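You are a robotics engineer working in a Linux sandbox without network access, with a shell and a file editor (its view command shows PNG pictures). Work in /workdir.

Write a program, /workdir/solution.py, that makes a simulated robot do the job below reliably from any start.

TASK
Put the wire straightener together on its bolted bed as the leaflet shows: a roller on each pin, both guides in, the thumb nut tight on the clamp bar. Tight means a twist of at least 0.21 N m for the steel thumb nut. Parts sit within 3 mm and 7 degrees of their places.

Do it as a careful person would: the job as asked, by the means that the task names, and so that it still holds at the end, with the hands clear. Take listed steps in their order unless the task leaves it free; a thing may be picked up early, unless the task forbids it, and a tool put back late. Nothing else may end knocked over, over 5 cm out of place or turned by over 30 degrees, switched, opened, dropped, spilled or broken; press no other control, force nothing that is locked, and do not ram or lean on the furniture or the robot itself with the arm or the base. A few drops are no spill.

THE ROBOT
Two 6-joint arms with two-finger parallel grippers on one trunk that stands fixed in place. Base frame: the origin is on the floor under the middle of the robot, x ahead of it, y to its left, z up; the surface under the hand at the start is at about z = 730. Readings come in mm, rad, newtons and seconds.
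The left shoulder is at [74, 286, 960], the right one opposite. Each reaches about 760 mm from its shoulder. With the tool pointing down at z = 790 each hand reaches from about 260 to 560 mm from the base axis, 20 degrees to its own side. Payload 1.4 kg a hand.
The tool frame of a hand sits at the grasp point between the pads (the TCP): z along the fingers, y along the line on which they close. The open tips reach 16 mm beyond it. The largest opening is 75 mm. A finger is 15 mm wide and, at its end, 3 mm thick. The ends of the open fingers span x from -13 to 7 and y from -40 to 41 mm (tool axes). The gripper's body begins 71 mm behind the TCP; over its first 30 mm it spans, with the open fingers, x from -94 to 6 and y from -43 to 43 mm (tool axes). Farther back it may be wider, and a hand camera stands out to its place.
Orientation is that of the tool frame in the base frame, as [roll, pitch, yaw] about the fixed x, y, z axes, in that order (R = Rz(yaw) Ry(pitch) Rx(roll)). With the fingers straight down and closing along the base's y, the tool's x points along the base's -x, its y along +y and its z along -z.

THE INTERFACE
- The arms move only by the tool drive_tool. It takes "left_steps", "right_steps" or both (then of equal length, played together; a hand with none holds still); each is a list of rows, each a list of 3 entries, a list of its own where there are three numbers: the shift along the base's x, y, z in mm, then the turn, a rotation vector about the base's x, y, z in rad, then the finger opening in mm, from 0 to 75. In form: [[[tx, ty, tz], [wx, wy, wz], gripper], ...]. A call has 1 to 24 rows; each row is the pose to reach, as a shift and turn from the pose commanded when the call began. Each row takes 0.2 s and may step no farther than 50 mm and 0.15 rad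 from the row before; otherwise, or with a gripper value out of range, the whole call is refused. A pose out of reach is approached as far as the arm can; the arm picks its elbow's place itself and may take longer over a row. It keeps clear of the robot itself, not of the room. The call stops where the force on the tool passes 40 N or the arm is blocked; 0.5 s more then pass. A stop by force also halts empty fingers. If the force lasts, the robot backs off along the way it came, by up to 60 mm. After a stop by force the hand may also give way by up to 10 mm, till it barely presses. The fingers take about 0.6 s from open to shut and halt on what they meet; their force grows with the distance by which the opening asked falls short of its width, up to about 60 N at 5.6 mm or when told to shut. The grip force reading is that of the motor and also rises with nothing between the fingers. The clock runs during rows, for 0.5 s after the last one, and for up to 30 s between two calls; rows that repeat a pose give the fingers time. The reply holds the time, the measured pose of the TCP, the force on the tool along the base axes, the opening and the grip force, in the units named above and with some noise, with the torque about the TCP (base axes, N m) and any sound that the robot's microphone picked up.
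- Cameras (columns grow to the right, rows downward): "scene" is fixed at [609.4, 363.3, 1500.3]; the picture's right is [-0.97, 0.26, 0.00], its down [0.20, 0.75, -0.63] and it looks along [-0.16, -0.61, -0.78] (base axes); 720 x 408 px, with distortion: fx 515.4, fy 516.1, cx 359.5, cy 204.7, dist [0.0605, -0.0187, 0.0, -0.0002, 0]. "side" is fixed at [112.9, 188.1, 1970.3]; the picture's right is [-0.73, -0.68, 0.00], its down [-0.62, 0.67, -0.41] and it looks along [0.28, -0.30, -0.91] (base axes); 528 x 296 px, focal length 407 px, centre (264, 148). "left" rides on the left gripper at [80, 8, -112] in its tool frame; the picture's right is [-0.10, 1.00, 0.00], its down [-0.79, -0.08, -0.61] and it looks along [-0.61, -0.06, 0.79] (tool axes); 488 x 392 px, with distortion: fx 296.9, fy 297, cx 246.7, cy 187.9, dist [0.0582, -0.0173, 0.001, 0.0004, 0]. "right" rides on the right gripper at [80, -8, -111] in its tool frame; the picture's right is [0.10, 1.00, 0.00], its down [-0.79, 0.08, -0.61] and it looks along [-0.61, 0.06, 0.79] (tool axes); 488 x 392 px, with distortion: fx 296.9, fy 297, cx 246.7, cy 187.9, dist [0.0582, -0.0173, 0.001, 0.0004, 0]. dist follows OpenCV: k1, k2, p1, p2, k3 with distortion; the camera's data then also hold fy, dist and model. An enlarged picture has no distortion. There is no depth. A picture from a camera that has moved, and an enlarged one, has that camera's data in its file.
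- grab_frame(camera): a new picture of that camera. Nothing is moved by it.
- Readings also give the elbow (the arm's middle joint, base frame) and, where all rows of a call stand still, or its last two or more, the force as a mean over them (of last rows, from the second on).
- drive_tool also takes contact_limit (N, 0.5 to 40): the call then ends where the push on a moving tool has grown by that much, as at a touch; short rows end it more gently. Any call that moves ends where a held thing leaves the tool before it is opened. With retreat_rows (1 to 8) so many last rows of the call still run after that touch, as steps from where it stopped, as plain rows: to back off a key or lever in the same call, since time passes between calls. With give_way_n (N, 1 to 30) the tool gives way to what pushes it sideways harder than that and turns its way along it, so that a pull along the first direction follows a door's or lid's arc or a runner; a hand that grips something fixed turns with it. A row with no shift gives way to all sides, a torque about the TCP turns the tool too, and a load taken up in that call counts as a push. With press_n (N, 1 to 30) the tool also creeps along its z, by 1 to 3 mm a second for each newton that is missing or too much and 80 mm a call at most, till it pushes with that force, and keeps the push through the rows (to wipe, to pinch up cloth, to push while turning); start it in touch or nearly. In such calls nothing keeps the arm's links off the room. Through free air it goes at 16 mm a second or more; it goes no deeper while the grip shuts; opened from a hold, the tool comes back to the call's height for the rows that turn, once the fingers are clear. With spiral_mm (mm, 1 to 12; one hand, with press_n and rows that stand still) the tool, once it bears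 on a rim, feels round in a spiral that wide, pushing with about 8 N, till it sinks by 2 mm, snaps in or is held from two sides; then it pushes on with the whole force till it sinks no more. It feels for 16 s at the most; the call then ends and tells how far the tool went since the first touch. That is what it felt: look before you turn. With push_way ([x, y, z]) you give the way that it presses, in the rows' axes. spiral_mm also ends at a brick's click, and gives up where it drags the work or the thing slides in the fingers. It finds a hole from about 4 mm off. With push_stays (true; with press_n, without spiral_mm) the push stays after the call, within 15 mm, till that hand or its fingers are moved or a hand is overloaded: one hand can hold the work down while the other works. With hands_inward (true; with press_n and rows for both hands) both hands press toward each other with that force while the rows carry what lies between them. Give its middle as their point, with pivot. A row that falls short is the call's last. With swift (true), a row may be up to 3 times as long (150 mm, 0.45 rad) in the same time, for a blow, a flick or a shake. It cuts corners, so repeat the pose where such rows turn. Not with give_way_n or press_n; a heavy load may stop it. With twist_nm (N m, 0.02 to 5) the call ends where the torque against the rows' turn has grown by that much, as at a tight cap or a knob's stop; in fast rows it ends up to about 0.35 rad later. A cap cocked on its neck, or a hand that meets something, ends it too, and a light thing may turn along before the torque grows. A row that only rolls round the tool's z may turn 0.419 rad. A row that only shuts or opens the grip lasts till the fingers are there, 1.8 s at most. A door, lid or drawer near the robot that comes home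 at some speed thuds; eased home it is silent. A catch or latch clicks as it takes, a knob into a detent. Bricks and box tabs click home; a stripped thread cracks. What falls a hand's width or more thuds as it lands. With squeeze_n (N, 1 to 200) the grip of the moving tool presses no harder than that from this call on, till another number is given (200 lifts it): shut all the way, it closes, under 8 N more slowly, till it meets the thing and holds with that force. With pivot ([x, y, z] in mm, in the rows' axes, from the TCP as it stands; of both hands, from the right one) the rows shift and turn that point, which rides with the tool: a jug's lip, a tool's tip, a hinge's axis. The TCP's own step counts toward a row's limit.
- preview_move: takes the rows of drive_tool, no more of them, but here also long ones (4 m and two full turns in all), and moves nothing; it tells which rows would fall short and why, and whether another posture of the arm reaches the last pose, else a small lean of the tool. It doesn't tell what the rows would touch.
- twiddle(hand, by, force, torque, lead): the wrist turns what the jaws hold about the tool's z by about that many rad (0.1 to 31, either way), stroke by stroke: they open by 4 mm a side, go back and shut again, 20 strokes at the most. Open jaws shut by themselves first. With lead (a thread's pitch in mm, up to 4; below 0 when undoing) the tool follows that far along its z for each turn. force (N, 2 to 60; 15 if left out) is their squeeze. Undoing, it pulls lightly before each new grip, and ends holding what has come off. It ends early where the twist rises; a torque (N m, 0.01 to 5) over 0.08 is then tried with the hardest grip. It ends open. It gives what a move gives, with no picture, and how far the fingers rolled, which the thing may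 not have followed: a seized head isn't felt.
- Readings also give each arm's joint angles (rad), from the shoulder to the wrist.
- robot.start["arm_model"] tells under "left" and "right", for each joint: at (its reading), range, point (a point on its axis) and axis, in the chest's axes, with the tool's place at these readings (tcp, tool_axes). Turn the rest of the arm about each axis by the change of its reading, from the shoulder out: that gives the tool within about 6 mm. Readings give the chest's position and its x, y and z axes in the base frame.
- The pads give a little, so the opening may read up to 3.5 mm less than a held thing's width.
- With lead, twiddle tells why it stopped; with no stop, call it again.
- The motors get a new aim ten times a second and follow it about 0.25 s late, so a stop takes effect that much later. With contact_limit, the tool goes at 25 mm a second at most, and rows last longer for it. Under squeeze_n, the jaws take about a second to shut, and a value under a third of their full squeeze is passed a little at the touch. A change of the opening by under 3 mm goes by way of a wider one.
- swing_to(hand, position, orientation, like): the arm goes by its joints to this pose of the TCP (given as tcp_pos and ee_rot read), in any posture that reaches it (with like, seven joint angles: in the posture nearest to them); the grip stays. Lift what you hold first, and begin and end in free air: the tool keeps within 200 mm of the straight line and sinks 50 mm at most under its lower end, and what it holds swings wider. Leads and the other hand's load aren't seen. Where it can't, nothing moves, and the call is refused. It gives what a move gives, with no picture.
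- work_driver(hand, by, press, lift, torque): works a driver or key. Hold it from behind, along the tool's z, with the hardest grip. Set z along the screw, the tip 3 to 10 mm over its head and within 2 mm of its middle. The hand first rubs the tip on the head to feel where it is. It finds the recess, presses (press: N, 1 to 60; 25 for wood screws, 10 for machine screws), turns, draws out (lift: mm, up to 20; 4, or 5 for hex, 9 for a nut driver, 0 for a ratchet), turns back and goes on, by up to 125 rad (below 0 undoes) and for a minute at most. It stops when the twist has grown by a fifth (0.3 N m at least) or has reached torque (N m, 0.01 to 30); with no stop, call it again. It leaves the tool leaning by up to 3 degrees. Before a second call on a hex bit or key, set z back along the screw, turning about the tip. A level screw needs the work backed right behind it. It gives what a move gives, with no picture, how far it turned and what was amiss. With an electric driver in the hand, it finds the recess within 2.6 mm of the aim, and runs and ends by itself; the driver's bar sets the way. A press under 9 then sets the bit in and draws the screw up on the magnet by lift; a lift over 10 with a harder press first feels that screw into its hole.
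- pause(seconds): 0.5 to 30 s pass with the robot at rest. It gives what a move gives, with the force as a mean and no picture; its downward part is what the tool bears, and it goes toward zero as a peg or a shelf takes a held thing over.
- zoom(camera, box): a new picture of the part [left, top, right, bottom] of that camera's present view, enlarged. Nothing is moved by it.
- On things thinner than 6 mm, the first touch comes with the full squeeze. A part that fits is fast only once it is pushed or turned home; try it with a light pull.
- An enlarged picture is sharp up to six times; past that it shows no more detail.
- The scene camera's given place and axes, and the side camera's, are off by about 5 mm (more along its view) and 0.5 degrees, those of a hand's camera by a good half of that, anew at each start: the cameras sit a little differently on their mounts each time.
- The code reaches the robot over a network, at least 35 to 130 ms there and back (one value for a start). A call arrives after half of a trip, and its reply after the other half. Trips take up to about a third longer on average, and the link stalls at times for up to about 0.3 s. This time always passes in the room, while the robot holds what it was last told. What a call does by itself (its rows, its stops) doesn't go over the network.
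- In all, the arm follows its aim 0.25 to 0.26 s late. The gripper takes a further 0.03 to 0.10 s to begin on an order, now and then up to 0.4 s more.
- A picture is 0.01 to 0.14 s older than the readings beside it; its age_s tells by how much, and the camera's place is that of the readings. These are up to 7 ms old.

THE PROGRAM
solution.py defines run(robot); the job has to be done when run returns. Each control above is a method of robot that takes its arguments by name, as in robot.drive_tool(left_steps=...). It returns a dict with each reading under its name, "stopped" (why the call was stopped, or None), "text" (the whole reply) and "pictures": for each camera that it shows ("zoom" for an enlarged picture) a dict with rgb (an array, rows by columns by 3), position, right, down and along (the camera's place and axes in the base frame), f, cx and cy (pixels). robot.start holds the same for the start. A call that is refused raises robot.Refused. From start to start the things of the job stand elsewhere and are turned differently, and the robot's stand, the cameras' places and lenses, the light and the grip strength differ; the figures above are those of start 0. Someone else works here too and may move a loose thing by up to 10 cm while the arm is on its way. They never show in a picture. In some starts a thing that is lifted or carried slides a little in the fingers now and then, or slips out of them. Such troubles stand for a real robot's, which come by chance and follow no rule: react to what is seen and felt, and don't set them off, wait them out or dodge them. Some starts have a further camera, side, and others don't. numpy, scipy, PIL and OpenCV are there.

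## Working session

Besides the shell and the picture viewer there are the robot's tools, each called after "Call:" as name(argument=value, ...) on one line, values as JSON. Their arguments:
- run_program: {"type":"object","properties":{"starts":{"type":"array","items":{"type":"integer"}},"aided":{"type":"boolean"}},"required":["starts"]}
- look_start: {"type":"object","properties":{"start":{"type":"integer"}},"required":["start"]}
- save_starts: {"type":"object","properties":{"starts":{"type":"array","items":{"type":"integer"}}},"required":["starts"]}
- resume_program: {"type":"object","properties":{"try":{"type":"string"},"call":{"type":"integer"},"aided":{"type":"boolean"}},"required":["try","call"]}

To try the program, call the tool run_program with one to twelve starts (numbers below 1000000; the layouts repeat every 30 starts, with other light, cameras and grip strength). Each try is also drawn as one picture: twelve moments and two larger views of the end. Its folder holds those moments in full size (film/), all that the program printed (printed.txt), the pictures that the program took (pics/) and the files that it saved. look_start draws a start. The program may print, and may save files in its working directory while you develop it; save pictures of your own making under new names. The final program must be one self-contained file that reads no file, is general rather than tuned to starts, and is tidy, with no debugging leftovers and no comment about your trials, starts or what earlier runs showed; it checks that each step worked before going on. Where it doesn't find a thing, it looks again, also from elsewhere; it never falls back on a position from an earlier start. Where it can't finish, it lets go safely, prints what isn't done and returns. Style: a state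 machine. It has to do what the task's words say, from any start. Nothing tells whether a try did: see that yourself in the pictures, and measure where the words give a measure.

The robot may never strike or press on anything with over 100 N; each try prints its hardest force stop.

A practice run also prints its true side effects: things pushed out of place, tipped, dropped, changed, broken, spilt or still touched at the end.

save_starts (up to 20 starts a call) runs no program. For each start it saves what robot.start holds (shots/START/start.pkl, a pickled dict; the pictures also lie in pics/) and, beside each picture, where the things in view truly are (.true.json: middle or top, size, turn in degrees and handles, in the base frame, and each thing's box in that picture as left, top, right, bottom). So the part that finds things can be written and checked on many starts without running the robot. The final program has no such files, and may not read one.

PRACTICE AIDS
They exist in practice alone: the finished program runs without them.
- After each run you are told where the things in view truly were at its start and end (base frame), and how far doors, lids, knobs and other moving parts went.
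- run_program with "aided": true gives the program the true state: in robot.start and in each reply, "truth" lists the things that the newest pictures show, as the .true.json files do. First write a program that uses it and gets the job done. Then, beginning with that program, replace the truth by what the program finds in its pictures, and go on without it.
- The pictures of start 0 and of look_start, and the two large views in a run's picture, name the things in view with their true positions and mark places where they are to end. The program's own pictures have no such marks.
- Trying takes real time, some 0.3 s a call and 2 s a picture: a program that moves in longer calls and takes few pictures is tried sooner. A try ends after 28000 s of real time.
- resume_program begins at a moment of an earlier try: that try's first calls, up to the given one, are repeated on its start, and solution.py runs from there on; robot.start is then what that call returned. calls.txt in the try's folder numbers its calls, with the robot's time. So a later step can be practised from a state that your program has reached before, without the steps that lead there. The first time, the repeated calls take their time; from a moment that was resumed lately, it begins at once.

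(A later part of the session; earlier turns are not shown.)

```bash
cd /workdir; cat src/p5_arm.py src/p6_planning.py
```

```text
# ---------------------------------------------------------------------------- the arms

FLIP = np.diag([-1.0, 1, -1, 1])        # the tool pointing down, its camera toward -x
SHOULDERS = {"left": (60, 300, 960), "right": (60, -300, 960)}
UPPER_ARM, FOREARM, WRIST, FLANGE = 264, (245, 60), 74, (44, 166.3)
LINKS = [(shift(0, 0, 0), Z), (shift(20, 0, 0), Y),
         (shift(0, 0, UPPER_ARM) @ about(Y, -np.pi / 2), Y),
         (shift(FOREARM[0], 0, FOREARM[1]) @ about(Y, -np.pi / 2), Y),
         (shift(0, 0, -WRIST), X), (shift(0, 0, 0), -Z)]
JOINT_RANGES = np.array([(-2.5, 2.5), (-1.53, 2.05), (0.3, 3.0), (-1.53, 1.53), (-1.53, 1.53),
                         (-2.05, 2.05)])
LONGEST_SPAN = 507                      # from the shoulder to the wrist
YAW_PLAY = 0.13 * DEG                   # the first joint's backlash, which no reading shows
FRICTION = np.array([0.08, 0.2, 0.18, 0.5, 0.38, 0.4]) * DEG   # how far each joint trails its aim


def joint_frames(joints):
    """The frames of the six joints and of the tool, seen from the shoulder."""
    frames = [np.eye(4)]
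    for (link, axis), angle in zip(LINKS, np.moveaxis(joints, -1, 0)):
        frames.append(frames[-1] @ link @ about(axis, angle))
    return frames[1:] + [frames[-1] @ shift(-FLANGE[0], 0, -FLANGE[1]) @ FLIP]


def forward(joints):
    return joint_frames(joints)[-1]


def backward(tools):
    """Joint angles for tool poses seen from the shoulder, and the span that each takes."""
    wrist = (tools @ (-FLANGE[0], 0, -FLANGE[1], 1))[..., :3]
    yaw = np.arctan2(wrist[..., 1], wrist[..., 0])
    way = (about(Z, -yaw) @ tools)[..., :3, 2]
    pitch, side = np.arctan2(way[..., 0], -way[..., 2]), np.arcsin(np.clip(way[..., 1], -1, 1))
    rest = about(X, -side) @ about(Y, pitch) @ about(Z, -yaw) @ tools @ FLIP
    out = np.hypot(wrist[..., 0], wrist[..., 1]) - 20 - WRIST * np.sin(pitch)
    up = wrist[..., 2] + WRIST * np.cos(pitch)
    span, forearm = np.hypot(out, up), np.hypot(*FOREARM)
    bend = np.arccos(np.clip((span ** 2 - UPPER_ARM ** 2 - forearm ** 2) / (2 * UPPER_ARM * forearm),
                             -1, 1))
    rise = np.arctan2(up, out) + np.arctan2(forearm * np.sin(bend), UPPER_ARM + forearm * np.cos(bend))
    elbow = bend + np.arctan2(FOREARM[1], FOREARM[0])
    roll = -np.arctan2(rest[..., 1, 0], rest[..., 0, 0])
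    return np.stack([yaw, np.pi / 2 - rise, elbow, np.pi / 2 + rise - elbow - pitch, side, roll],
                    -1), span


def eased(count):
    """Shares of a way for so many rows, starting and ending softly."""
    return (1 - np.cos(np.arange(1, count + 1) / count * np.pi)) / 2


def rows_needed(twist, pace, turn=0.13):
    return max(1, int(np.ceil(1.57 * max(norm(twist[:3]) / pace, norm(twist[3:]) / turn))))


class Arm:
    """One arm: where its hand truly is, and how to get it to a pose in spite of soft joints."""

    def __init__(self, robot, side, base):
        self.robot, self.side = robot, side
        self.shoulder = base @ shift(SHOULDERS[side])
        self.errors = np.zeros(18)      # joint zeros, the shoulder's place, the hand's place
        self.local = np.eye(4)          # what the last picture of the bed left unexplained
        self.sightings = []
        self.command = self.reading_in(robot.start)
        self.joints = backward(self.command)[0]
        self.slack = 0.0                # where the first joint stands in its backlash
        self.sag = np.zeros(6)          # how far each joint comes to rest short of its aim
        self.sag_doubt = 9.0            # the variance of that, over that of a single stop
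        self.opening = 75.0
        self.load = np.empty((0, 3))    # the corners of what it holds, in the tool frame
        self.parked = False
        self.reply = robot.start
        self.lens = View(robot.start["pictures"][side])
        self.read_mount = inv(shift(SHOULDERS[side]) @ self.command) @ self.lens.read_pose
        self.mount = self.read_mount

    # ---- where the hand is

    def reading_in(self, reply):
        rotation = Rotation.from_euler("xyz", reply[self.side + "_ee_rot"]).as_matrix()
        return pose_of(rotation, np.subtract(reply[self.side + "_tcp_pos"], SHOULDERS[self.side]))

    def note(self, reading):
        joints = backward(reading)[0]
        self.slack = np.clip(self.slack + joints[0] - self.joints[0], -YAW_PLAY, YAW_PLAY)
        self.joints = joints

    @property
    def links(self):
        return self.joints - np.eye(6)[0] * self.slack

    @property
    def gap(self):
        """The measured opening of the fingers."""
        return self.reply[self.side + "_opening"]

    def model(self, links, errors):
        return (self.shoulder @ motion(errors[6:12]) @ forward(links + errors[:6])
                @ motion(errors[12:]))

    def tool_at(self, links):
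        return self.local @ self.model(links, self.errors)

    @property
    def tool(self):
        return self.tool_at(self.links)

    def links_for(self, tools):
        origin = self.local @ self.shoulder @ motion(self.errors[6:12])
        joints, span = backward(inv(origin) @ tools @ inv(motion(self.errors[12:])))
        return joints - self.errors[:6], span

    def within_reach(self, tool):
        """The pose, drawn in toward the shoulder as far as it is out of reach."""
        for _ in range(3):
            inward = (self.shoulder[:3, 3] - tool[:3, 3]) * (1, 1, 0)
            tool = shift(inward / norm(inward) * max(0, self.links_for(tool)[1] - LONGEST_SPAN)) @ tool
        return tool

    def learn_place(self, tool, trust):
        """Takes in that the hand is truly at this pose, and fits the arm's errors anew."""
        near = [s for s in self.sightings if norm(s[0] - self.links) < 6 * DEG]
        self.sightings = [s for s in self.sightings if not any(s is n for n in near[1:])]
        self.sightings.append((self.links, tool, trust))
        links, tools, trusts = (np.array(column) for column in zip(*self.sightings))
        doubt = np.r_[np.full(6, 3.5 * DEG), spread(8, 2, 0.1, 0.6), spread(1, 1, 0.4, 0.4)]

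        def misses(errors):
            now = self.model(links, errors)
            turns = Rotation.from_matrix(now[:, :3, :3] @ tools[:, :3, :3].transpose(0, 2, 1))
            off = np.c_[now[:, :3, 3] - tools[:, :3, 3], turns.as_rotvec()] / spread(1, 1, 0.3, 0.3)
            return np.r_[(off * trusts[:, None]).ravel(), errors / doubt]

        self.errors = least_squares(misses, self.errors, x_scale=doubt, loss="soft_l1",
                                    f_scale=2, max_nfev=8).x
        self.local = tool @ inv(self.model(self.links, self.errors))

    # ---- its camera

    def picture(self, points=None, most=3):
        """A picture from the hand's camera; an enlarged one if points to be shown are given."""
        if points is None:
            view = View(self.robot.grab_frame(camera=self.side)["pictures"][self.side])
        else:
            self.lens.pose = self.tool @ self.mount
            box = self.lens.box_round(points, most)
            view = View(self.robot.zoom(camera=self.side, box=box)["pictures"]["zoom"])
        self.note(inv(shift(SHOULDERS[self.side])) @ view.read_pose @ inv(self.read_mount))
        view.pose = self.tool @ self.mount
        return view

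    def find_fingers(self, view):
        """Measures how the camera sits on the hand, by the outline of the open fingers."""
        view = view.seen_from(view.pose @ inv(self.read_mount))
        outline = finger_outline(self.gap)
        _, _, slide = best_slides(view, view.edge_maps(1.5), outline, [np.eye(4)], 22, 1)[0]
        start = shift(view.pose[:3, :2] @ slide / view.scale(np.zeros(3)))
        found = fit(view, outline, np.eye(4), spread(4, 4, 0.3, 0.3), (3, 2, 2, 1.4, 1), start)
        if found.support > 0.6:
            self.mount = inv(found.pose) @ self.read_mount
        return found.support > 0.6

    # ---- moving

    def send(self, aims, **options):
        """Drives through poses as the motors read them. Tells whether it ran to the end."""
        rows = []
        for aim in aims:
            last = rows[-1] if rows else self.command
            step = between(last, aim)
            count = int(max(norm(step[:3]) / 48, norm(step[3:]) / 0.145)) + 1
            rows += [motion(step * (i + 1) / count, last[:3, 3]) @ last for i in range(count)]
        for first in range(0, len(rows), 24):
            twists = [between(self.command, row) for row in rows[first:first + 24]]
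            steps = [[twist[:3].tolist(), twist[3:].tolist(), self.opening] for twist in twists]
            self.reply = self.robot.drive_tool(**{self.side + "_steps": steps}, **options)
            self.note(self.reading_in(self.reply))
            if self.reply["stopped"]:
                self.command = self.reading_in(self.reply)
                return False
            self.command = rows[first:first + 24][-1]
        return True

    def follow(self, tools, rest=2, free=True):
        """Takes the hand through poses, one to a row. Each joint is aimed as far ahead as its
        friction holds it back; in free air its sag is learnt from where it stops."""
        links = np.vstack([self.links, self.links_for(np.array(tools))[0]])
        rows = np.arange(1, len(links))
        heading = links[np.minimum(rows + 1, rows[-1])] - links[np.maximum(rows - 6, 0)]
        heading = np.clip(heading / (0.08 * DEG), -1, 1)
        aims = links[1:] + self.sag + heading * FRICTION
        aims[:, 0] += heading[:, 0] * YAW_PLAY + (1 - abs(heading[:, 0])) * self.slack
        aims = np.clip(aims, *JOINT_RANGES.T)
        done = self.send(forward(np.vstack([aims] + [aims[-1:]] * rest)))
        if done and free:
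            self.sag_doubt += 0.2 + abs(links[-1] - links[0]).max() / (15 * DEG)
            gain = self.sag_doubt / (self.sag_doubt + 1)
            self.sag += gain * np.clip(links[-1] - self.links, -0.03, 0.03)
            self.sag_doubt *= 1 - gain
        return done

    def glide(self, goal, pace=12, rest=2, free=True):
        """Goes straight to a pose, by at most pace mm a row."""
        start = self.tool
        twist = between(start, goal)
        tools = [motion(twist * share, start[:3, 3]) @ start
                 for share in eased(rows_needed(twist, pace))]
        return self.follow([self.within_reach(tool) for tool in tools], rest, free)

    def clear(self, tool, room, extra=0):
        """The pose, moved up and away till the hand and its load are clear of everything."""
        points = apply(tool, np.vstack([hand_points(self.opening), self.load]))
        up = max(0, CARRY_HEIGHT + extra - points[:, 2].min())
        aside = max(0, room.wall_y + 6 + extra - points[:, 1].min())
        ahead = max(0, 6 + extra - room.stand.distance(points + up * Z).min())
        return self.within_reach(shift(room.base[:3, 0] * ahead + (0, aside, up)) @ tool)

    def travel(self, goal, room, extra=0):
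        """Swings over everything on the table to the nearest clear pose to a goal."""
        self.local, self.parked = np.eye(4), False
        ends = np.array([self.clear(self.tool, room), self.clear(goal, room, extra)])
        way = np.linspace(*self.links_for(ends)[0], 14)[1:-1]
        bulge = 14 * min(1, norm(between(*ends)[:3]) / 150)
        way = [self.clear(self.tool_at(links), room, extra + bulge * min(i + 1, 12 - i, 3) / 3)
               for i, links in enumerate(way)]
        path = [self.tool, ends[0], *way, ends[1]]
        twists = [between(*pair) for pair in zip(path, path[1:])]
        rows = np.cumsum([0] + [max(norm(t[:3]) / 42, norm(t[3:]) / 0.135, 1e-6) for t in twists])
        places = np.interp(eased(int(1.57 * rows[-1]) + 2) * rows[-1], rows, np.arange(len(path)))
        legs = np.minimum(places.astype(int), len(twists) - 1)
        return self.follow([motion(twists[leg] * (place - leg), path[leg][:3, 3]) @ path[leg]
                            for leg, place in zip(legs, places)])

    def sparing_yaw(self, goal, point):
        """The goal, leant about a point so that the first joint need not turn by a hair."""
        change = self.links_for(goal)[0][0] - self.links[0]
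        if abs(change) > 0.3 * DEG:
            return goal
        wrist = apply(goal, (-FLANGE[0], 0, -FLANGE[1]))
        outward = (wrist - self.shoulder[:3, 3]) * (1, 1, 0)
        return motion(np.r_[0, 0, 0, outward * change / (wrist - point)[2]], point) @ goal

    def settle(self, goal, point, tolerance, pace=12, tries=3):
        """Goes to a pose and corrects until a point that rides with the hand is in its place."""
        for _ in range(tries):
            aim = self.sparing_yaw(goal, point)
            if not self.glide(aim, pace):
                return False
            if norm(twist_of(self.tool @ inv(aim), point)[:3] * (1, 1, 0.6)) < tolerance:
                break
        return True

    def set_fingers(self, opening, **options):
        self.opening = float(np.clip(opening, 0, 75))
        self.sag_doubt += 1
        return self.send([self.command] * 2, **options)


# ---------------------------------------------------------------------------- planning

CARRY_HEIGHT = 70                       # nothing on the table or the bed stands taller
PINCH = np.array([2, 0, 10.5])          # where the pads take a thing, in the tool frame
FINGERTIP = np.array([(FINGER_FRONT, 0, 16), (-4.4, 0, 16), (-27.6, 0, -12.45)])
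FINGER_SKIN = np.minimum(np.vstack([solid.skin(step) for solid, step in zip(FINGER, (5, 9, 14, 22))]),
                         (99, 99, FINGERTIP[0, 2]))
BODY_SKIN = np.vstack([solid.skin(22) for solid in HAND_BODY]
                      + [solid.skin(11) for solid in CAMERA_BODY])
PICK_ROOM, RELEASE_ROOM = 8, 6          # how much wider than a thing the fingers open round it
TILTS = np.arange(-40, 56, 5) * DEG


def hand_points(opening):
    finger = FINGER_SKIN + (0, opening / 2, 0)
    return np.vstack([finger, finger * (1, -1, 1), BODY_SKIN])


def facing(azimuth, tilt):
    """The hand with its fingers leaning by tilt toward an azimuth, closing level."""
    return about(Z, azimuth) @ about(Y, -np.asarray(tilt)) @ FLIP


@dataclass
class Room:
    """What stands round the table."""
    near_edge: float
    right_edge: float
    base: np.ndarray

    def __post_init__(self):
        self.wall_y = self.right_edge - 8
        wall = cuboid((-900, 900), (self.wall_y - 300, self.wall_y), (-100, 900))
        self.stand = cuboid((-300, 165), (-600, 600), (0, 870)).moved(self.base)
        self.solids = [wall, self.stand]

    def on_table(self, points, rim=0):
        return (points[..., 0] > self.near_edge + rim) & (points[..., 1] > self.right_edge + rim)


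def crowding(tools, opening, solids):
    """A cost for how near the hand comes to solids at each pose; infinite where it meets one."""
    points = hand_points(opening)
    margins = 0.3 + 0.045 * np.maximum(0, norm(points[:, ::2] - PINCH[::2], axis=1) - 12)
    placed = np.einsum("nij,pj->npi", tools[:, :3, :3], points) + tools[:, None, :3, 3]
    over_table = (placed[..., 2] - margins).min(1, where=points[:, 2] < -20, initial=99)
    cost = np.where((over_table < 0) | (placed[..., 2].min(1) < 0), np.inf, np.exp(-over_table / 3))
    for solid in solids:
        low, high = solid.corners.min(0) - 16, solid.corners.max(0) + 16
        if not len(tools) or (tools[:, :3, 3].min(0) - high).max() > 220 \
                or (low - tools[:, :3, 3].max(0)).max() > 220:
            continue
        poses, close = np.nonzero(placed[..., 2] < high[2])
        near = placed[poses, close]
        inside = ((near > low) & (near < high)).all(1)
        clear = np.full(len(tools), 99.0)
        np.minimum.at(clear, poses[inside], solid.distance(near[inside]) - margins[close[inside]])
        cost += np.where(clear < 0, np.inf, 1.5 * np.exp(-np.maximum(clear, 0) / 3))
    return cost


def strain(arm, tools):
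    """A cost for how awkward each pose is for an arm; infinite where it is out of reach."""
    links, span = arm.links_for(tools)
    room = np.minimum(links - JOINT_RANGES[:, 0], JOINT_RANGES[:, 1] - links).min(-1)
    tilt = np.arctan2(-tools[..., 2, 0], -tools[..., 2, 2])
    cost = (np.maximum(0, span - 480) / 22) ** 2 + np.exp(-np.maximum(room, 0) / (5 * DEG)) * 2 \
        + ((tilt - 12 * DEG) / (28 * DEG)) ** 2 + 0.3 * links[..., 5] ** 2 + links[..., 4] ** 2
    return np.where((span > LONGEST_SPAN) | (room < 2.5 * DEG) | (tools[..., 2, 2] > -0.45),
                    np.inf, cost)


def effort(arm, tools, opening, solids, lift=0):
    """The cost of working at each pose, from which the hand has to rise by lift."""
    cost = np.maximum(strain(arm, tools), strain(arm, shift(0, 0, lift) @ tools))
    able = np.isfinite(cost)
    if able.any():
        _, first, same = np.unique(tools[able].round(3) + 0.0, axis=0, return_index=True,
                                   return_inverse=True)
        cost[able] += crowding(tools[able][first], opening, solids)[same.ravel()]
    return cost


def upright(pose):
    return pose[2, 2] > 0.9


def grips(thing):
    """The ways to take a thing as it lies: a width, tool poses, and a cost for each pose."""
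    kind, pose = thing.kind, thing.pose
    corners = np.vstack([solid.corners for solid in thing.solids()])
    if kind.turns == 0 and upright(pose):
        ways = [(kind.size[0], np.arange(0, 360, 10) * DEG)]
    else:
        ways = [(width, np.arctan2(axis[1], axis[0]) + np.array([-1, 1]) * np.pi / 2)
                for width, axis in zip(kind.size, pose[:3, :3].T) if width < 60 and abs(axis[2]) < 0.3]
    for width, azimuths in ways:
        length = np.ptp(corners @ about(Z, azimuths[0])[:3, 0])
        offsets = [0, -8, 8, -16, 16] if length > 34 else [0]
        azimuth, tilt, offset = np.array(list(itertools.product(azimuths, TILTS, offsets))).T
        tools = facing(azimuth, tilt)
        ahead = about(Z, azimuth)[:, :2, 0] * offset[:, None]
        tools[:, :2, 3] = thing.at[:2] + ahead - tools[:, :2, :3] @ PINCH
        tips = max(corners[:, 2].max() - kind.bite, 2)
        tools[:, 2, 3] = tips - (tools[:, 2, :3] @ FINGERTIP.T).min(1)
        yield width, tools, (offset / 16) ** 2


def equivalents(kind, pose):
    """All poses in which a thing looks and works the same as in this one."""
    turns = pose @ about(Z, np.arange(0, 360, 360 / (kind.turns or 36)) * DEG)
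    return turns if kind.turns else np.vstack([turns, turns @ about(X, np.pi)])


@dataclass
class Plan:
    """An arm, how it holds a thing, and the pose to bring the thing to."""
    cost: float = np.inf
    arm: object = None
    width: float = 0
    grip: np.ndarray = None     # the tool's pose in the thing's frame
    goal: np.ndarray = None
    thing: Thing = None
    seat: object = None


def pick_options(arm, thing, solids):
    """For each width, the grips that an arm can make on a thing, with their costs."""
    for width, tools, cost in grips(thing):
        cost = cost + effort(arm, tools, width + PICK_ROOM, solids, 18 if thing.kind is PIN else 0)
        able = np.isfinite(cost)
        if able.any():
            yield width, inv(thing.pose) @ tools[able], cost[able]


def best_plan(arm, thing, seat, options, solids):
    """The cheapest of these grips for also putting the thing in a seat."""
    best, goals = Plan(), equivalents(thing.kind, seat.at_depth(seat.depth))
    for width, holds, cost in options:
        tools = (goals[:, None] @ holds).reshape(-1, 4, 4)
        placing = effort(arm, tools, width + RELEASE_ROOM, solids, seat.depth + 4)
        total = cost + placing.reshape(len(goals), -1)
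        turn, hold = np.unravel_index(total.argmin(), total.shape)
        if total.min() < best.cost:
            best = Plan(total.min(), arm, width, holds[hold], goals[turn], thing, seat)
    return best


def stopovers(arms, thing, seat, solids, room):
    """Free places on the table, best first, from which a part could be taken to its seat."""
    kind = thing.kind
    spots = grid((-230, 100), (-300, 271), 30).reshape(-1, 3)
    free = np.min([solid.distance(spots + 4 * Z) for solid in solids], 0) - norm(kind.size[:2]) / 2
    able = (free > 10) & room.on_table(spots, 70)
    poses = np.array([standing(kind, x, y, yaw * DEG) for x, y, _ in spots[able]
                      for yaw in range(0, 360, 15)])
    total = np.repeat(3 * np.exp(-free[able] / 20), 24)
    for end in (thing, Thing(kind, seat.at_depth(seat.depth))):
        costs = np.full(len(poses), np.inf)
        for arm in arms:
            for _, holds, cost in pick_options(arm, end, solids):
                for i in np.argsort(cost)[:8]:
                    costs = np.minimum(costs, cost[i] + strain(arm, poses @ holds[i]))
        turns = kind.turns or 24
        total += np.repeat(costs.reshape(-1, turns, 24 // turns).min(1), turns, 0).ravel()
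    return [Seat(kind, poses[i], 0, 0) for i in np.argsort(total)[:12] if np.isfinite(total[i])]


@dataclass(eq=False)
class Seat:
    """A part's place on the bed."""
    kind: Kind
    pose: np.ndarray
    rim: float                  # the height at which the part's underside first meets it
    depth: float                # how far the hand takes the part in before it lets go
    host: object = None         # the seat of the part that this one goes into or onto
    thing: Thing = None         # the part that sits here

    def at_depth(self, depth):
        """The pose of a part that has gone in so far, wherever the host truly sits."""
        mouth = np.r_[self.pose[:2, 3], self.rim]
        if self.host:
            mouth[:2] = apply(self.host.thing.pose @ inv(self.host.pose), mouth)[:2]
        return pose_of(self.pose[:3, :3], mouth + (self.kind.height / 2 - depth) * Z)


def leaflet_seats():
    """The places of all parts, in the leaflet's order; far ones come before near ones."""
    block = Seat(BLOCK, shift(2.85, 0, 18) @ about(Z, -90 * DEG), RAIL_TOP, 8)
    pins = [Seat(PIN, block.pose @ shift(hole, 13), RAIL_TOP, 14, block) for hole in BLOCK_HOLES]
    pins += [Seat(PIN, shift(hole, 31), RAIL_TOP, 14) for hole in RAIL_HOLES]
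    return [block,
            Seat(BAR, shift(STUD, 32) @ about(Z, 90 * DEG), STUD_TOP, 24),
            Seat(NUT, shift(STUD, 45.5), STUD_TOP, 2),
            *pins,
            *[Seat(ROLLER, shift(pin.pose[:2, 3], 33), PIN_TOP, 12, pin) for pin in pins],
            *[Seat(GUIDE, shift(place, 28) @ about(Z, 90 * DEG), RAIL_TOP, 14) for place in SOCKETS]]
```

```bash
cd /workdir; cat src/p7_job.py; cat src/debug.py; cat /tmp/exp.py; cat src/rec.py; cat src/lib.py
```

```text
# ---------------------------------------------------------------------------- the job

CALIBRATION_VIEWS = [(0, 30, 0, 200), (35, 25, 0, 150), (-35, 25, 0, 150), (0, 12, 18, 130),
                     (0, 48, -15, 150)]     # azimuth, tilt, side tilt (degrees) and distance


class State(enum.Enum):
    SURVEY = enum.auto()
    CHOOSE = enum.auto()
    APPROACH = enum.auto()
    GRASP = enum.auto()
    CARRY = enum.auto()
    INSERT = enum.auto()
    RELEASE = enum.auto()
    TIGHTEN = enum.auto()
    FINISH = enum.auto()
    DONE = enum.auto()


class Job:
    """The state machine. Each state is a method of the same name that gives the next state."""

    def __init__(self, robot):
        self.robot = robot
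        self.seats = leaflet_seats()
        self.loose = []                 # the things that stand on the table or in the rack
        self.plan = Plan()
        self.hold = np.eye(4)           # the held thing's pose in the tool frame
        self.setbacks = 0
        self.scene = View(robot.start["pictures"]["scene"])
        bed = find_bed(self.scene).pose
        self.scene.pose = inv(bed) @ self.scene.read_pose
        box = self.scene.box_round(BED.solids[0].corners * 1.2)
        close = View(robot.zoom(camera="scene", box=box)["pictures"]["zoom"])
        bed = fit(close, BED, bed, spread(10, 8, 0.5, 3)).pose
        self.scene_fix = inv(bed)
        self.scene.pose = self.scene_fix @ self.scene.read_pose
        self.scene.table = table_colour(self.scene)
        base = inv(shift(bed[:2, 3], TABLE_HEIGHT) @ about(Z, yaw_of(bed)))
        self.room = Room(*table_edges(self.scene), base)
        self.arms = [Arm(robot, side, base) for side in SHOULDERS]
        for arm in self.arms:
            arm.find_fingers(arm.lens)

    def work(self):
        state = State.SURVEY
        while state is not State.DONE:
            state = getattr(self, state.name.lower())()

    # ---- what is where

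    @property
    def fitted(self):
        return [seat.thing for seat in self.seats if seat.thing]

    def solids(self, without=None):
        return [solid for thing in self.loose + self.fitted if thing is not without
                for solid in thing.solids()]

    def obstacles(self, without):
        return BED.solids + self.room.solids + self.solids(without)

    def scene_view(self, box=None):
        if box is None:
            view = View(self.robot.grab_frame(camera="scene")["pictures"]["scene"])
        else:
            view = View(self.robot.zoom(camera="scene", box=box)["pictures"]["zoom"])
        view.pose = self.scene_fix @ view.read_pose
        view.table = table_colour(view, self.loose + self.fitted)
        return view

    def hand_view(self, arm, points=None):
        view = arm.picture(points)
        view.screens = [solid.moved(arm.tool) for solid in hand_solids(arm.gap)[:-2]]
        view.table = table_colour(view, self.loose + self.fitted)
        return view

    def screened(self, view, without=None, bed=True):
        """The view, with all known things but one standing in its way."""
        view = copy.copy(view)
        view.screens = view.screens + self.solids(without) + (BED.solids if bed else [])
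        return view

    def sight_bed(self, arm, wide=False):
        """Looks at the bed and corrects the arm's place by it. Gives the view, if it showed."""
        view = self.screened(self.hand_view(arm), bed=False)
        if len(arm.load):
            view.screens += self.plan.thing.kind.shape.placed(arm.tool @ self.hold)
        for search in (False, True)[wide:]:
            found = find_camera(view, spread(15, 15, 4, 4) if search else spread(3, 3, 1, 1), search)
            if found.support > 0.5:
                arm.learn_place(view.pose @ inv(arm.mount), min(1, 0.5 / found.doubt[:3].max()))
                view.screens = [solid.moved(arm.tool) for solid in hand_solids(arm.gap)[:-2]]
                return view
        return None

    def sight_thing(self, arm, thing, radius):
        """Looks for a thing near its known place and corrects that. Tells whether it showed."""
        corners = np.vstack([solid.corners for solid in thing.solids()])
        points = np.vstack([corners + way * (radius + 6) for way in (X, -X, Y, -Y)])
        view = self.screened(self.hand_view(arm, points), thing)
        turns = np.arange(-90, 90, 6) if thing.kind is GUIDE else np.arange(-8, 9, 4)
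        turns = turns if thing.kind.turns and radius > 6 else [0]
        poses = [motion(np.r_[0, 0, 0, Z * turn * DEG], thing.at) @ thing.pose for turn in turns]
        seen = locate(view, thing.kind, poses, radius, spread(4, 2, 0.5, 8))
        if seen.score > 0.35:
            thing.pose = seen.pose
        return seen.score > 0.35

    def sight_hold(self, arm, doubt):
        """Measures how the held thing sits in the fingers. Tells whether it showed."""
        kind = self.plan.thing.kind
        corners = np.vstack([solid.corners for solid in kind.shape.solids])
        view = self.hand_view(arm, apply(arm.tool @ self.hold, corners * 1.15 + 3 * np.sign(corners)))
        view = view.seen_from(arm.tool)
        scale = view.scale(self.hold[:3, 3])
        widths = (*np.geomspace(max(2, scale * doubt[0] * 0.7), 1.4, 4), 1, 0.7)
        found = fit(view, kind.shape, self.hold, doubt, widths, pivot=PINCH)
        if found.support > 0.5:
            self.hold = found.pose
            arm.load = apply(self.hold, corners)
        return found.support > 0.5

    # ---- the arms

    def park(self, arm):
        """Takes an arm to where it is out of the other's way and hides the least of the table."""
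        def shade(tool):
            joints = [frame[:3, 3] for frame in joint_frames(arm.links_for(tool)[0])]
            points = apply(arm.shoulder, np.linspace(joints[:-1], joints[1:], 6).reshape(-1, 3))
            points = np.vstack([points, apply(tool, BODY_SKIN[::8])])
            eye = self.scene.eye
            shadow = eye + (points - eye) * eye[2] / (eye[2] - points[:, 2:])
            beyond = (abs(shadow[:, :2] - (-50, -75)) - (250, 350)).max(1)
            return ramp(beyond, 90, -30).sum()

        outward = 1 if arm.side == "left" else -1
        places = [arm.shoulder @ about(Z, outward * azimuth * DEG) @ shift(215, 0, 60) @ FLIP
                  for azimuth in range(-10, 51, 10)]
        places = [tool for i, tool in enumerate(places) if i == 0 or tool[1, 3] > self.room.wall_y + 120]
        if not arm.parked:
            arm.opening = 75.0
            arm.parked = arm.travel(min(places[len(places) > 1:], key=shade), self.room)

    def take_turn(self, arm):
        """Clears the other arm away, and calibrates this one if it has not worked yet."""
        for other in self.arms:
            if other is not arm:
                self.park(other)
        if len(arm.sightings) < 3:
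            toward = np.arctan2(*-arm.shoulder[1::-1, 3])
            for azimuth, tilt, side, distance in CALIBRATION_VIEWS:
                turn = about(Z, toward) @ about(X, side * DEG) @ facing(azimuth * DEG, tilt * DEG)
                arm.travel(turn @ shift(30, 0, -distance), self.room, 40)
                self.sight_bed(arm, wide=True)

    def holding(self, arm):
        return -5 < arm.gap - self.plan.width < 2

    def setback(self, what, state):
        print("Setback:", what)
        self.setbacks += 1
        return state if self.setbacks < 4 else State.FINISH

    # ---- the states

    def survey(self):
        """Finds all loose things with the scene camera."""
        for arm in self.arms:
            self.park(arm)
        self.loose = []
        self.scene = self.scene_view()
        found = detect(self.scene, [RACK, BLOCK, REEL])
        for box in tile_boxes(self.scene, grid((-310, 230), (-450, 330), 20).reshape(-1, 3)):
            found += detect(self.scene_view(box), [BAR, NUT, ROLLER, GUIDE])
        found = [thing for thing in found if self.room.on_table(thing.at)]
        self.loose = [thing for thing in sift(self.fitted + found, 0.45) if thing not in self.fitted]
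        for rack in [thing for thing in self.loose if thing.kind is RACK]:
            corners = apply(rack.pose, RACK.shape.solids[0].corners * (1.5, 1.2, 1))
            view = self.scene_view(self.scene.box_round(np.vstack([corners, corners + 50 * Z])))
            rack.pose = fit(view, RACK.shape, rack.pose, spread(3, 0.7, 0.2, 3)).pose
            view.screens = rack.solids()
            for hole in RACK_HOLES:
                found = fit(view, PIN.shape, rack.pose @ shift(hole, 20), spread(1.5, 0.7, 0.5, 1))
                if found.support > 0.45:
                    self.loose.append(Thing(PIN, found.pose, found.support))
        return State.CHOOSE

    def plans_for(self, thing, seat, arms):
        solids = self.obstacles(thing)
        return [best_plan(arm, thing, seat, pick_options(arm, thing, solids), solids) for arm in arms]

    def choose(self):
        """Picks the next seat, a part for it, an arm and a grip; or a stopover on the table."""
        seat = next((seat for seat in self.seats if not seat.thing), None)
        if seat is None:
            return State.FINISH
        things = [thing for thing in self.loose if thing.kind is seat.kind]
        plans = [plan for thing in things for plan in self.plans_for(thing, seat, self.arms)]
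        if not any(plan.arm for plan in plans):
            plans = [plan for thing in things
                     for stop in stopovers(self.arms, thing, seat, self.obstacles(thing), self.room)
                     for plan in self.plans_for(thing, stop, self.arms)]
        if not any(plan.arm for plan in plans):
            return self.setback(f"no {seat.kind.name} is in sight and in reach", State.SURVEY)
        self.plan = min(plans, key=lambda plan: plan.cost + 0.7 * (plan.arm is not self.plan.arm))
        return State.APPROACH

    def approach(self):
        """Brings the hand over the part and finds the part with the hand's camera."""
        arm, thing = self.plan.arm, self.plan.thing
        self.take_turn(arm)
        arm.opening = self.plan.width + PICK_ROOM
        arm.travel(thing.pose @ self.plan.grip, self.room)
        before = thing.pose
        if not self.sight_thing(arm, thing, 14):
            return self.setback(f"the {thing.kind.name} is not where it was", State.SURVEY)
        change = between(before, thing.pose)
        if norm(change[:2]) > 8 or norm(change[3:]) > 12 * DEG:
            return State.CHOOSE
        return State.GRASP

    def grasp(self):
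        """Looks again from just above the part, takes it and lifts it."""
        arm, thing, grip = self.plan.arm, self.plan.thing, self.plan.grip
        above = shift(0, 0, thing.kind.bite + 6)
        arm.glide(above @ thing.pose @ grip, 20)
        if not self.sight_thing(arm, thing, 5):
            arm.glide(arm.clear(arm.tool, self.room), 20)
            return self.setback(f"the {thing.kind.name} has moved", State.SURVEY)
        tool = thing.pose @ grip
        arm.settle(shift(0, 0, thing.kind.bite + 2) @ tool, apply(tool, PINCH), 1.8)
        arm.settle(tool, apply(tool, PINCH), 1.3, 8, 2)
        self.hold = inv(arm.tool) @ thing.pose
        self.hold = shift(0, -self.hold[1, 3], 0) @ self.hold
        arm.set_fingers(0, squeeze_n=60)
        if not self.holding(arm):
            arm.set_fingers(self.plan.width + PICK_ROOM)
            arm.glide(arm.clear(arm.tool, self.room), 20)
            return self.setback(f"the fingers missed the {thing.kind.name}", State.SURVEY)
        self.loose.remove(thing)
        arm.load = apply(self.hold, np.vstack([solid.corners for solid in thing.kind.shape.solids]))
        if thing.kind is PIN:
            arm.glide(shift(0, 0, 18) @ tool, 5, 0, False)
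        arm.glide(arm.clear(tool, self.room), 20, 0)
        return State.CARRY

    def lost(self):
        arm = self.plan.arm
        arm.load = np.empty((0, 3))
        arm.set_fingers(self.plan.width + PICK_ROOM)
        arm.glide(arm.clear(arm.tool, self.room), 20)
        return self.setback(f"the {self.plan.thing.kind.name} slipped out", State.SURVEY)

    def goal_tool(self, depth):
        """The tool's pose that has the held part so deep in its seat."""
        seat = self.plan.seat
        return pose_of(self.plan.goal[:3, :3], seat.at_depth(depth)[:3, 3]) @ inv(self.hold)

    def carry(self):
        """Takes the part over its seat and measures how it sits in the fingers."""
        arm = self.plan.arm
        if self.plan.seat.kind is NUT and self.plan.seat in self.seats:
            self.plan.goal = self.plan.goal @ about(Z, self.sweep(self.plan.goal, self.plan.grip)[1])
        arm.travel(self.goal_tool(0), self.room)
        if not self.holding(arm):
            return self.lost()
        if self.plan.seat in self.seats:
            self.sight_bed(arm)
        self.sight_hold(arm, np.r_[2, 0.5, 2, np.array([1, 4, 3]) * DEG])
        return State.INSERT

    def insert(self):
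        """Lines the part up just above its seat and lowers it in."""
        arm, seat = self.plan.arm, self.plan.seat
        kind = seat.kind
        if seat not in self.seats:
            arm.glide(self.goal_tool(-6), 20)
            arm.glide(self.goal_tool(1), 5, free=False)
            return State.RELEASE
        for attempt in range(5):
            arm.glide(self.goal_tool(-7), 12)
            view = self.sight_bed(arm)
            if not self.holding(arm):
                return self.lost()
            if view and seat.host:
                host = seat.host.thing
                view = self.screened(view, host)
                view.screens += kind.shape.placed(arm.tool @ self.hold)
                found = fit(view, host.kind.shape, host.pose, spread(0.7, 0.3, 1 if host.kind is PIN else 0.2, 1))
                if found.support > 0.5:
                    host.pose = found.pose
            mouth = seat.at_depth(kind.height / 2)[:3, 3]
            arm.settle(self.goal_tool(-4.5), mouth, 1.2, 4, 2)
            arm.settle(self.goal_tool(-2), mouth, 0.8, 4)
            pressed = arm.sparing_yaw(self.goal_tool(4 if kind is NUT else 6), mouth)
            arm.glide(pressed, 3, free=False)
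            if kind is NUT:
                return State.TIGHTEN
            if self.depth() < 3:
                self.stir(pressed)
            if self.depth() > 3:
                arm.glide(arm.sparing_yaw(self.goal_tool(seat.depth + 2), mouth), 5, free=False)
                return State.RELEASE
        return State.FINISH

    def depth(self):
        """How far the held part has gone into its seat."""
        seat = self.plan.seat
        return seat.rim + seat.kind.height / 2 - (self.plan.arm.tool @ self.hold)[2, 3]

    def stir(self, pressed):
        """Circles with the part pressed lightly on the rim, so that it slips in if it is near."""
        turns = np.arange(1, 23) * 45 * DEG
        radii = 2.2 * np.sin(np.linspace(0.3, np.pi, len(turns)))
        self.plan.arm.follow(shift(0, 0, 0) @ np.array([shift(r * np.cos(a), r * np.sin(a), 0) @ pressed
                             for r, a in zip(radii, turns)]), free=False)

    def release(self):
        """Lets go, draws the hand back and checks that the part sits in its place."""
        arm, seat, thing = self.plan.arm, self.plan.seat, self.plan.thing
        arm.set_fingers(self.plan.width + RELEASE_ROOM)
        arm.load = np.empty((0, 3))
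        start = arm.tool
        arm.glide(shift(0, 0, thing.kind.bite + 4) @ start, 8, 0)
        arm.glide(arm.clear(start, self.room), 20)
        if seat not in self.seats:
            thing.pose = pose_of(self.plan.goal[:3, :3], seat.pose[:3, 3])
            self.loose.append(thing)
            return State.CHOOSE
        thing.pose = seat.pose
        seat.thing = thing
        view = self.sight_bed(arm)
        if view:
            view = self.screened(view, thing)
            found = fit(view, thing.kind.shape, seat.pose, spread(1.5, 2, 2, 2))
            off = between(seat.pose, found.pose)
            thing.score = found.support
            if found.support > 0.5 and norm(off[:3]) < 2.5 and norm(off[3:]) < 5 * DEG:
                thing.pose = found.pose
                return State.CHOOSE
        return self.setback(f"the {thing.kind.name} does not sit right", State.CHOOSE)

    def sweep(self, pose, grip):
        """The least and the most that the nut can be turned from a pose with one grip on it."""
        turns = np.arange(-140, 141, 5) * DEG
        cost = effort(self.plan.arm, pose @ about(Z, turns) @ grip, 44, self.obstacles(self.plan.thing))
        blocked, best = np.r_[-1, np.flatnonzero(cost > 7), len(turns)], cost.argmin()
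        if cost[best] > 7:
            return 0.0, 0.0
        return turns[blocked[blocked < best].max() + 1], turns[blocked[blocked > best].min() - 1]

    def swing(self, pose, grip, start, end, drop=0, free=False):
        """Takes the hand round the nut's axis from one turn to another."""
        shares = eased(rows_needed(np.r_[0, 0, 0, 0, 0, end - start], 1, 0.16))
        tools = [shift(0, 0, -drop * share) @ pose @ about(Z, start + share * (end - start)) @ grip
                 for share in shares]
        return self.plan.arm.follow(tools, 1, free)

    def tighten(self):
        """Runs the nut down the stud, stroke by stroke."""
        return State.RELEASE

    def finish(self):
        for arm in self.arms:
            self.park(arm)
        return State.DONE


def run(robot):
    Job(robot).work()


# ---- dev only
import os, pickle, time, traceback
np.set_printoptions(precision=1, suppress=True, linewidth=200)
_L = open('log.txt', 'w', buffering=1); _REC = []; _S = dict(n=0, t=0, truth=[], job=None, pic=None)
def log(*a): print(f"{_S['n']:4d} {_S['t']:6.1f}", *a, file=_L)
def _tw(t): return f"[{t[0]:.1f} {t[1]:.1f} {t[2]:.1f} | {t[3]/DEG:.1f} {t[4]/DEG:.1f} {t[5]/DEG:.1f}]"
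def _pp(T): return f"({T[0,3]:.1f} {T[1,3]:.1f} {T[2,3]:.1f} yaw {yaw_of(T)/DEG:.0f} lean {np.arccos(min(1,abs(T[2,2])))/DEG:.1f})"
class _Robot:
    def __init__(s, r): s._r = r; s.start = r.start; s.Refused = r.Refused
    def __getattr__(s, name):
        def call(**k):
            r = getattr(s._r, name)(**k); _S['n'] += 1; _S['t'] = r.get('time_s', _S['t'])
            if r.get('truth'): _S['truth'] = r['truth']
            if r.get('pictures'): _S['pic'] = _S['n'] + 1
            if r.get('stopped'): log('  STOPPED', r['stopped'])
            for l in r['text'].split('\n'):
                if any(w in l.lower() for w in ('reach', 'would meet', 'sound', 'heard', 'thud', 'click', 'crack', 'felt')): log('  TEXT', l[:300])
            _S['text'] = r['text']
            return r
        return call
def _slim(v):
    v = copy.copy(v); v.soft = None; v.rgb = None; return v.__dict__ | dict(screens=[(s.corners, s.planes) for s in v.screens])
def _name(shape): return next((k for k, v in globals().items() if getattr(v, 'shape', None) is shape), 'BED' if shape is BED else 'other')
_depth = [0]
def _wrapfit():
    global fit, locate, find_camera
    f0, l0, c0 = fit, locate, find_camera
    def fit(view, shape, guess, doubt, *a, **k):
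        r = f0(view, shape, guess, doubt, *a, **k)
        if not _depth[0] and _S['job'] and _S['state'] != 'survey':
            log('  fit', _name(shape), f'pic {_S["pic"]} sup {r.support:.2f} shown {r.shown:.2f}', _tw(between(guess, r.pose)), 'sd', _tw(np.minimum(r.doubt, 99)))
            _REC.append(dict(pic=_S['pic'], view=_slim(view), shape=_name(shape), guess=guess, pose=r.pose, doubt=doubt, args=(a, k), support=r.support))
        return r
    def locate(view, kind, poses, *a, **k):
        _depth[0] += 1; r = l0(view, kind, poses, *a, **k); _depth[0] -= 1
        if _S['state'] != 'survey':
            log('  locate', kind.name, f'pic {_S["pic"]} score {r.score:.2f}', _tw(between(poses[len(poses) // 2], r.pose)), _pp(r.pose))
            _REC.append(dict(pic=_S['pic'], view=_slim(view), shape=_name(kind.shape), guess=poses[len(poses) // 2], pose=r.pose, support=r.score))
        return r
    def find_camera(view, doubt, wide=False):
        before = view.pose; _depth[0] += 1; r = c0(view, doubt, wide); _depth[0] -= 1
        log('  camera', f'pic {_S["pic"]} wide {wide} sup {r.support:.2f} shown {r.shown:.2f}', _tw(twist_of(inv(r.pose), apply(before, (0, 0, 135)))), 'sd', _tw(np.minimum(r.doubt, 99)))
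        _REC.append(dict(pic=_S['pic'], view=_slim(view), shape='BED', guess=np.eye(4), pose=np.eye(4), before=before, support=r.support))
        return r
_wrapfit()
def _wrapmove(name):
    f0 = getattr(Arm, name)
    def f(self, goal, *a, **k):
        r = f0(self, goal, *a, **k)
        if name == 'travel': goal = self.clear(goal, *a, **k)
        log('  ' + name, self.side[0], _pp(goal), 'miss', _tw(twist_of(self.tool @ inv(goal), apply(goal, PINCH))), 'F', np.array(self.reply[self.side + '_wrist_force']), 'gap', self.gap)
        return r
    setattr(Arm, name, f)
for _n in ('travel', 'glide'): _wrapmove(_n)
def _wrapfingers():
    f0 = Arm.set_fingers
    def f(self, opening, **k):
        t = self.tool; r = f0(self, opening, **k)
        log('  fingers', opening, '->', self.gap, self.reply[self.side + '_grasp_force'], 'N, hand moved', _tw(between(t, self.tool))); return r
    Arm.set_fingers = f
_wrapfingers()
def _true(job, kinds=None):
    out = []
    for t in _S['truth']:
        if kinds is None or kinds.split()[-1] in t['name']:
            out.append(f"{t['name'].split()[-1]} {apply(job.room.base, t['centre'])} yaw {t['yaw'] + yaw_of(job.room.base) / DEG:.0f} tilt {t['tilt']}")
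    return out
def _truth(job, name):
    near = [t for t in _S['truth'] if name.split()[-1] in t['name']]
    near = sorted(near, key=lambda t: norm(apply(job.room.base, t['centre'])[:2] - job.plan.arm.tool[:2, 3]))[:1]
    return [f"truth {apply(job.room.base, t['centre'])} yaw {t['yaw'] + yaw_of(job.room.base) / DEG:.0f} tilt {t['tilt']}" for t in near]
def _wrapdepth():
    f0 = Job.depth
    def f(self):
        r = f0(self)
        if _S.get('dn') != _S['n']:
            _S['dn'] = _S['n']; P = self.plan.arm.tool @ self.hold; k = self.plan.seat.kind
            off = apply(P, (0, 0, -k.height / 2 * np.sign(P[2, 2])))[:2] - self.plan.seat.at_depth(0)[:2, 3]
            log('  DEPTH', k.name, f'{r:.1f}', 'off', off, *_truth(self, k.name))
        return r
    Job.depth = f
_wrapdepth()
def run(robot):
    robot = _Robot(robot); _S['state'] = 'survey'; t0 = time.process_time()
    job = _S['job'] = Job(robot); log('room', job.room.near_edge, job.room.right_edge)
    if 'prepare' in globals(): prepare(job)
    state = State.SURVEY
    try:
        while state is not State.DONE:
            _S['state'] = state.name.lower(); log(state.name, f'cpu {time.process_time() - t0:.0f}')
            new = getattr(job, state.name.lower())()
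            if state is State.SURVEY: log('  loose', [f'{t.kind.name.split()[-1]} {t.at[0]:.0f},{t.at[1]:.0f} {t.score:.2f}' for t in job.loose])
            if state is State.CHOOSE and new is State.APPROACH:
                p = job.plan; log('  PLAN', p.thing.kind.name, p.arm.side, f'cost {p.cost:.1f} width {p.width} pick', _pp(p.thing.pose @ p.grip), 'place', _pp(p.goal @ p.grip), 'seat' if p.seat in job.seats else 'STOPOVER')
            if state in (State.APPROACH, State.INSERT, State.RELEASE) and _S['truth']:
                log('  ', *_truth(job, job.plan.thing.kind.name))
            state = new
    except Exception:
        log(traceback.format_exc()); print(traceback.format_exc()[-600:])
    pickle.dump(_REC, open('rec.pkl', 'wb')); log('END', f'cpu {time.process_time() - t0:.0f}')
def tighten(self):
    arm = self.plan.arm
    def report(tag, aim):
        tw = twist_of(arm.tool @ inv(aim), apply(aim, PINCH))
        log('  NUT', tag, _tw(tw), 'F', np.array(arm.reply[arm.side + '_wrist_force']), 'M', arm.reply[arm.side + '_moment'], 'gap', arm.gap, *_truth(self, 'nut'))
        return tw
    self.depth()
    pose = pose_of(self.plan.goal[:3, :3], self.plan.seat.at_depth(4)[:3, 3]); grip = inv(self.hold)
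    low, high = self.sweep(pose, grip); log('  sweep', low / DEG, high / DEG)
    self.swing(pose, grip, 0, low, 1); report('first', pose @ about(Z, low) @ grip); self.depth()
    height = (arm.tool @ self.hold)[2, 3]
    arm.set_fingers(42); arm.load = np.empty((0, 3))
    nut = Thing(NUT, shift(STUD, height)); width, tools, _ = next(grips(nut))
    toward = yaw_of(arm.tool @ FLIP); best = None
    toward = np.arctan2(*(np.array(STUD) - arm.shoulder[:2, 3])[::-1])
    for tool in tools[:len(TILTS)]:
        g = about(Z, toward) @ inv(nut.pose) @ tool; a, b = self.sweep(nut.pose, g)
        if best is None or b - a > best[2] - best[1] + 12 * DEG: best = g, a, b
    grip, low, high = best; log('  sweep', low / DEG, high / DEG, _pp(grip))
    arm.glide(shift(0, 0, 16) @ arm.tool); arm.glide(shift(0, 0, 16) @ nut.pose @ about(Z, high) @ grip); arm.glide(nut.pose @ about(Z, high) @ grip)
    for stroke in range(45):
        if stroke % 4 == 0:
            view = self.sight_bed(arm)
            view = self.hand_view(arm, nut.solids()[0].corners)
            f = fit(self.screened(view, bed=False), NUT.shape, nut.pose, spread(.7, 3, 1, 1), (8, 5, 3, 2, 1.4, 1)); log('  nut at', _pp(f.pose))
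            if f.support > .5: nut.pose = shift(STUD, f.pose[2, 3])
            arm.glide(nut.pose @ about(Z, high) @ grip)
        arm.set_fingers(0, squeeze_n=60)
        self.swing(nut.pose, grip, high, low); tw = report(f'stroke {stroke}', nut.pose @ about(Z, low) @ grip)
        if tw[5] > 6 * DEG or arm.gap < 20: break
        arm.set_fingers(42); self.swing(nut.pose, grip, low, high, free=True)
    self.plan.width = 36
    return State.RELEASE
Job.tighten = tighten
def prepare(job):
    job.seats = job.seats[:3]
import sys;sys.path.insert(0,'/workdir/src')
from lib import *
SH={k:v.shape for k,v in list(globals().items()) if isinstance(v,Kind)};SH['BED']=BED
def load(run):
    R=pickle.load(open(f'/workdir/runs/{run}/rec.pkl','rb'))
    return R
def picfile(run,pic):
    calls=[int(l.split()[0])+1 for l in open(f'/workdir/runs/{run}/calls.txt') if 'zoom' in l or 'grab' in l]
    files=sorted([f for f in glob.glob(f'/workdir/runs/{run}/pics/*.png') if '/000_' not in f],key=lambda f:int(os.path.basename(f).split('_')[0]))
    return files[calls.index(pic)]
def view_of(run,r):
    v=View.__new__(View);v.__dict__=dict(r['view']);v.screens=[Solid(*s) for s in v.screens]
    f=picfile(run,r['pic'])
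    v.rgb=cv2.imread(f)[:,:,::-1].copy();v.soft=softened(v.rgb);return v
if __name__=='__main__':
    run=sys.argv[1];pics=list(map(int,sys.argv[2].split(',')));R=load(run);ims=[]
    k=float(sys.argv[3]) if len(sys.argv)>3 else 1
    for p in pics:
        rs=[r for r in R if r['pic']==p]
        v=view_of(run,rs[-1]);im=None
        im=draw(v,[],k,gamma=.8)
        for j,r in enumerate(rs):
            w=view_of(run,r)
            for q in w.outline(SH[r['shape']],r['pose'],250)[1]:cv2.circle(im,tuple((((q+.5)*k-.5)*16).astype(int)),12,[(0,0,255),(255,255,0),(0,255,255)][j%3],-1,cv2.LINE_AA,4)
        im=im[::-1,::-1].copy();cv2.putText(im,str(p),(4,16),0,.5,(0,255,255),1);ims.append(im)
    mosaic(ims,int(sys.argv[4]) if len(sys.argv)>4 else 3)
"""dev only: load all source parts into one namespace"""
import glob,pickle,json,time,sys,os
for _f in sorted(glob.glob('/workdir/src/p[0-9]*.py')): exec(compile(open(_f).read(),_f,'exec'))
np.set_printoptions(precision=2,suppress=True,linewidth=170)
def mosaic(ims,cols,out='/tmp/a.png',W=None):
    if W: ims=[cv2.resize(i,(W,int(i.shape[0]*W/i.shape[1])),interpolation=cv2.INTER_AREA if W<i.shape[1] else cv2.INTER_CUBIC) for i in ims]
    h=max(i.shape[0] for i in ims);w=max(i.shape[1] for i in ims)
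    rows=(len(ims)+cols-1)//cols;M=np.zeros((rows*h,cols*w,3),'u1')
    for k,i in enumerate(ims): M[k//cols*h:k//cols*h+i.shape[0],k%cols*w:k%cols*w+i.shape[1]]=i
    cv2.imwrite(out,M)
def draw(view,items,k=1,flip=False,gamma=1,text=None):
    im=(255*(view.rgb[:,:,::-1]/255.)**gamma).astype('u1');im=cv2.resize(im,None,fx=k,fy=k,interpolation=cv2.INTER_CUBIC).copy()
    for j,(shape,pose) in enumerate(items):
        for p in view.outline(shape,pose)[1]:cv2.circle(im,tuple((((p+.5)*k-.5)*16).astype(int)),10,[(0,0,255),(255,255,0),(0,255,255),(255,0,255)][j%4],-1,cv2.LINE_AA,4)
    if flip:im=im[::-1,::-1].copy()
    if text is not None:cv2.putText(im,str(text),(4,16),0,.5,(0,0,0),3);cv2.putText(im,str(text),(4,16),0,.5,(0,255,255),1)
    return im
def shot(s): return pickle.load(open(f'/workdir/shots/{s}/start.pkl','rb'))
def truth(s): return json.load(open(f'/workdir/shots/{s}/pics/000_scene.true.json'))['things']
SHOTS=list(range(20))+list(range(30,50))
def readpose(r,h): return pose_of(Rotation.from_euler('xyz',r[h+'_ee_rot']).as_matrix(),r[h+'_tcp_pos'])
```

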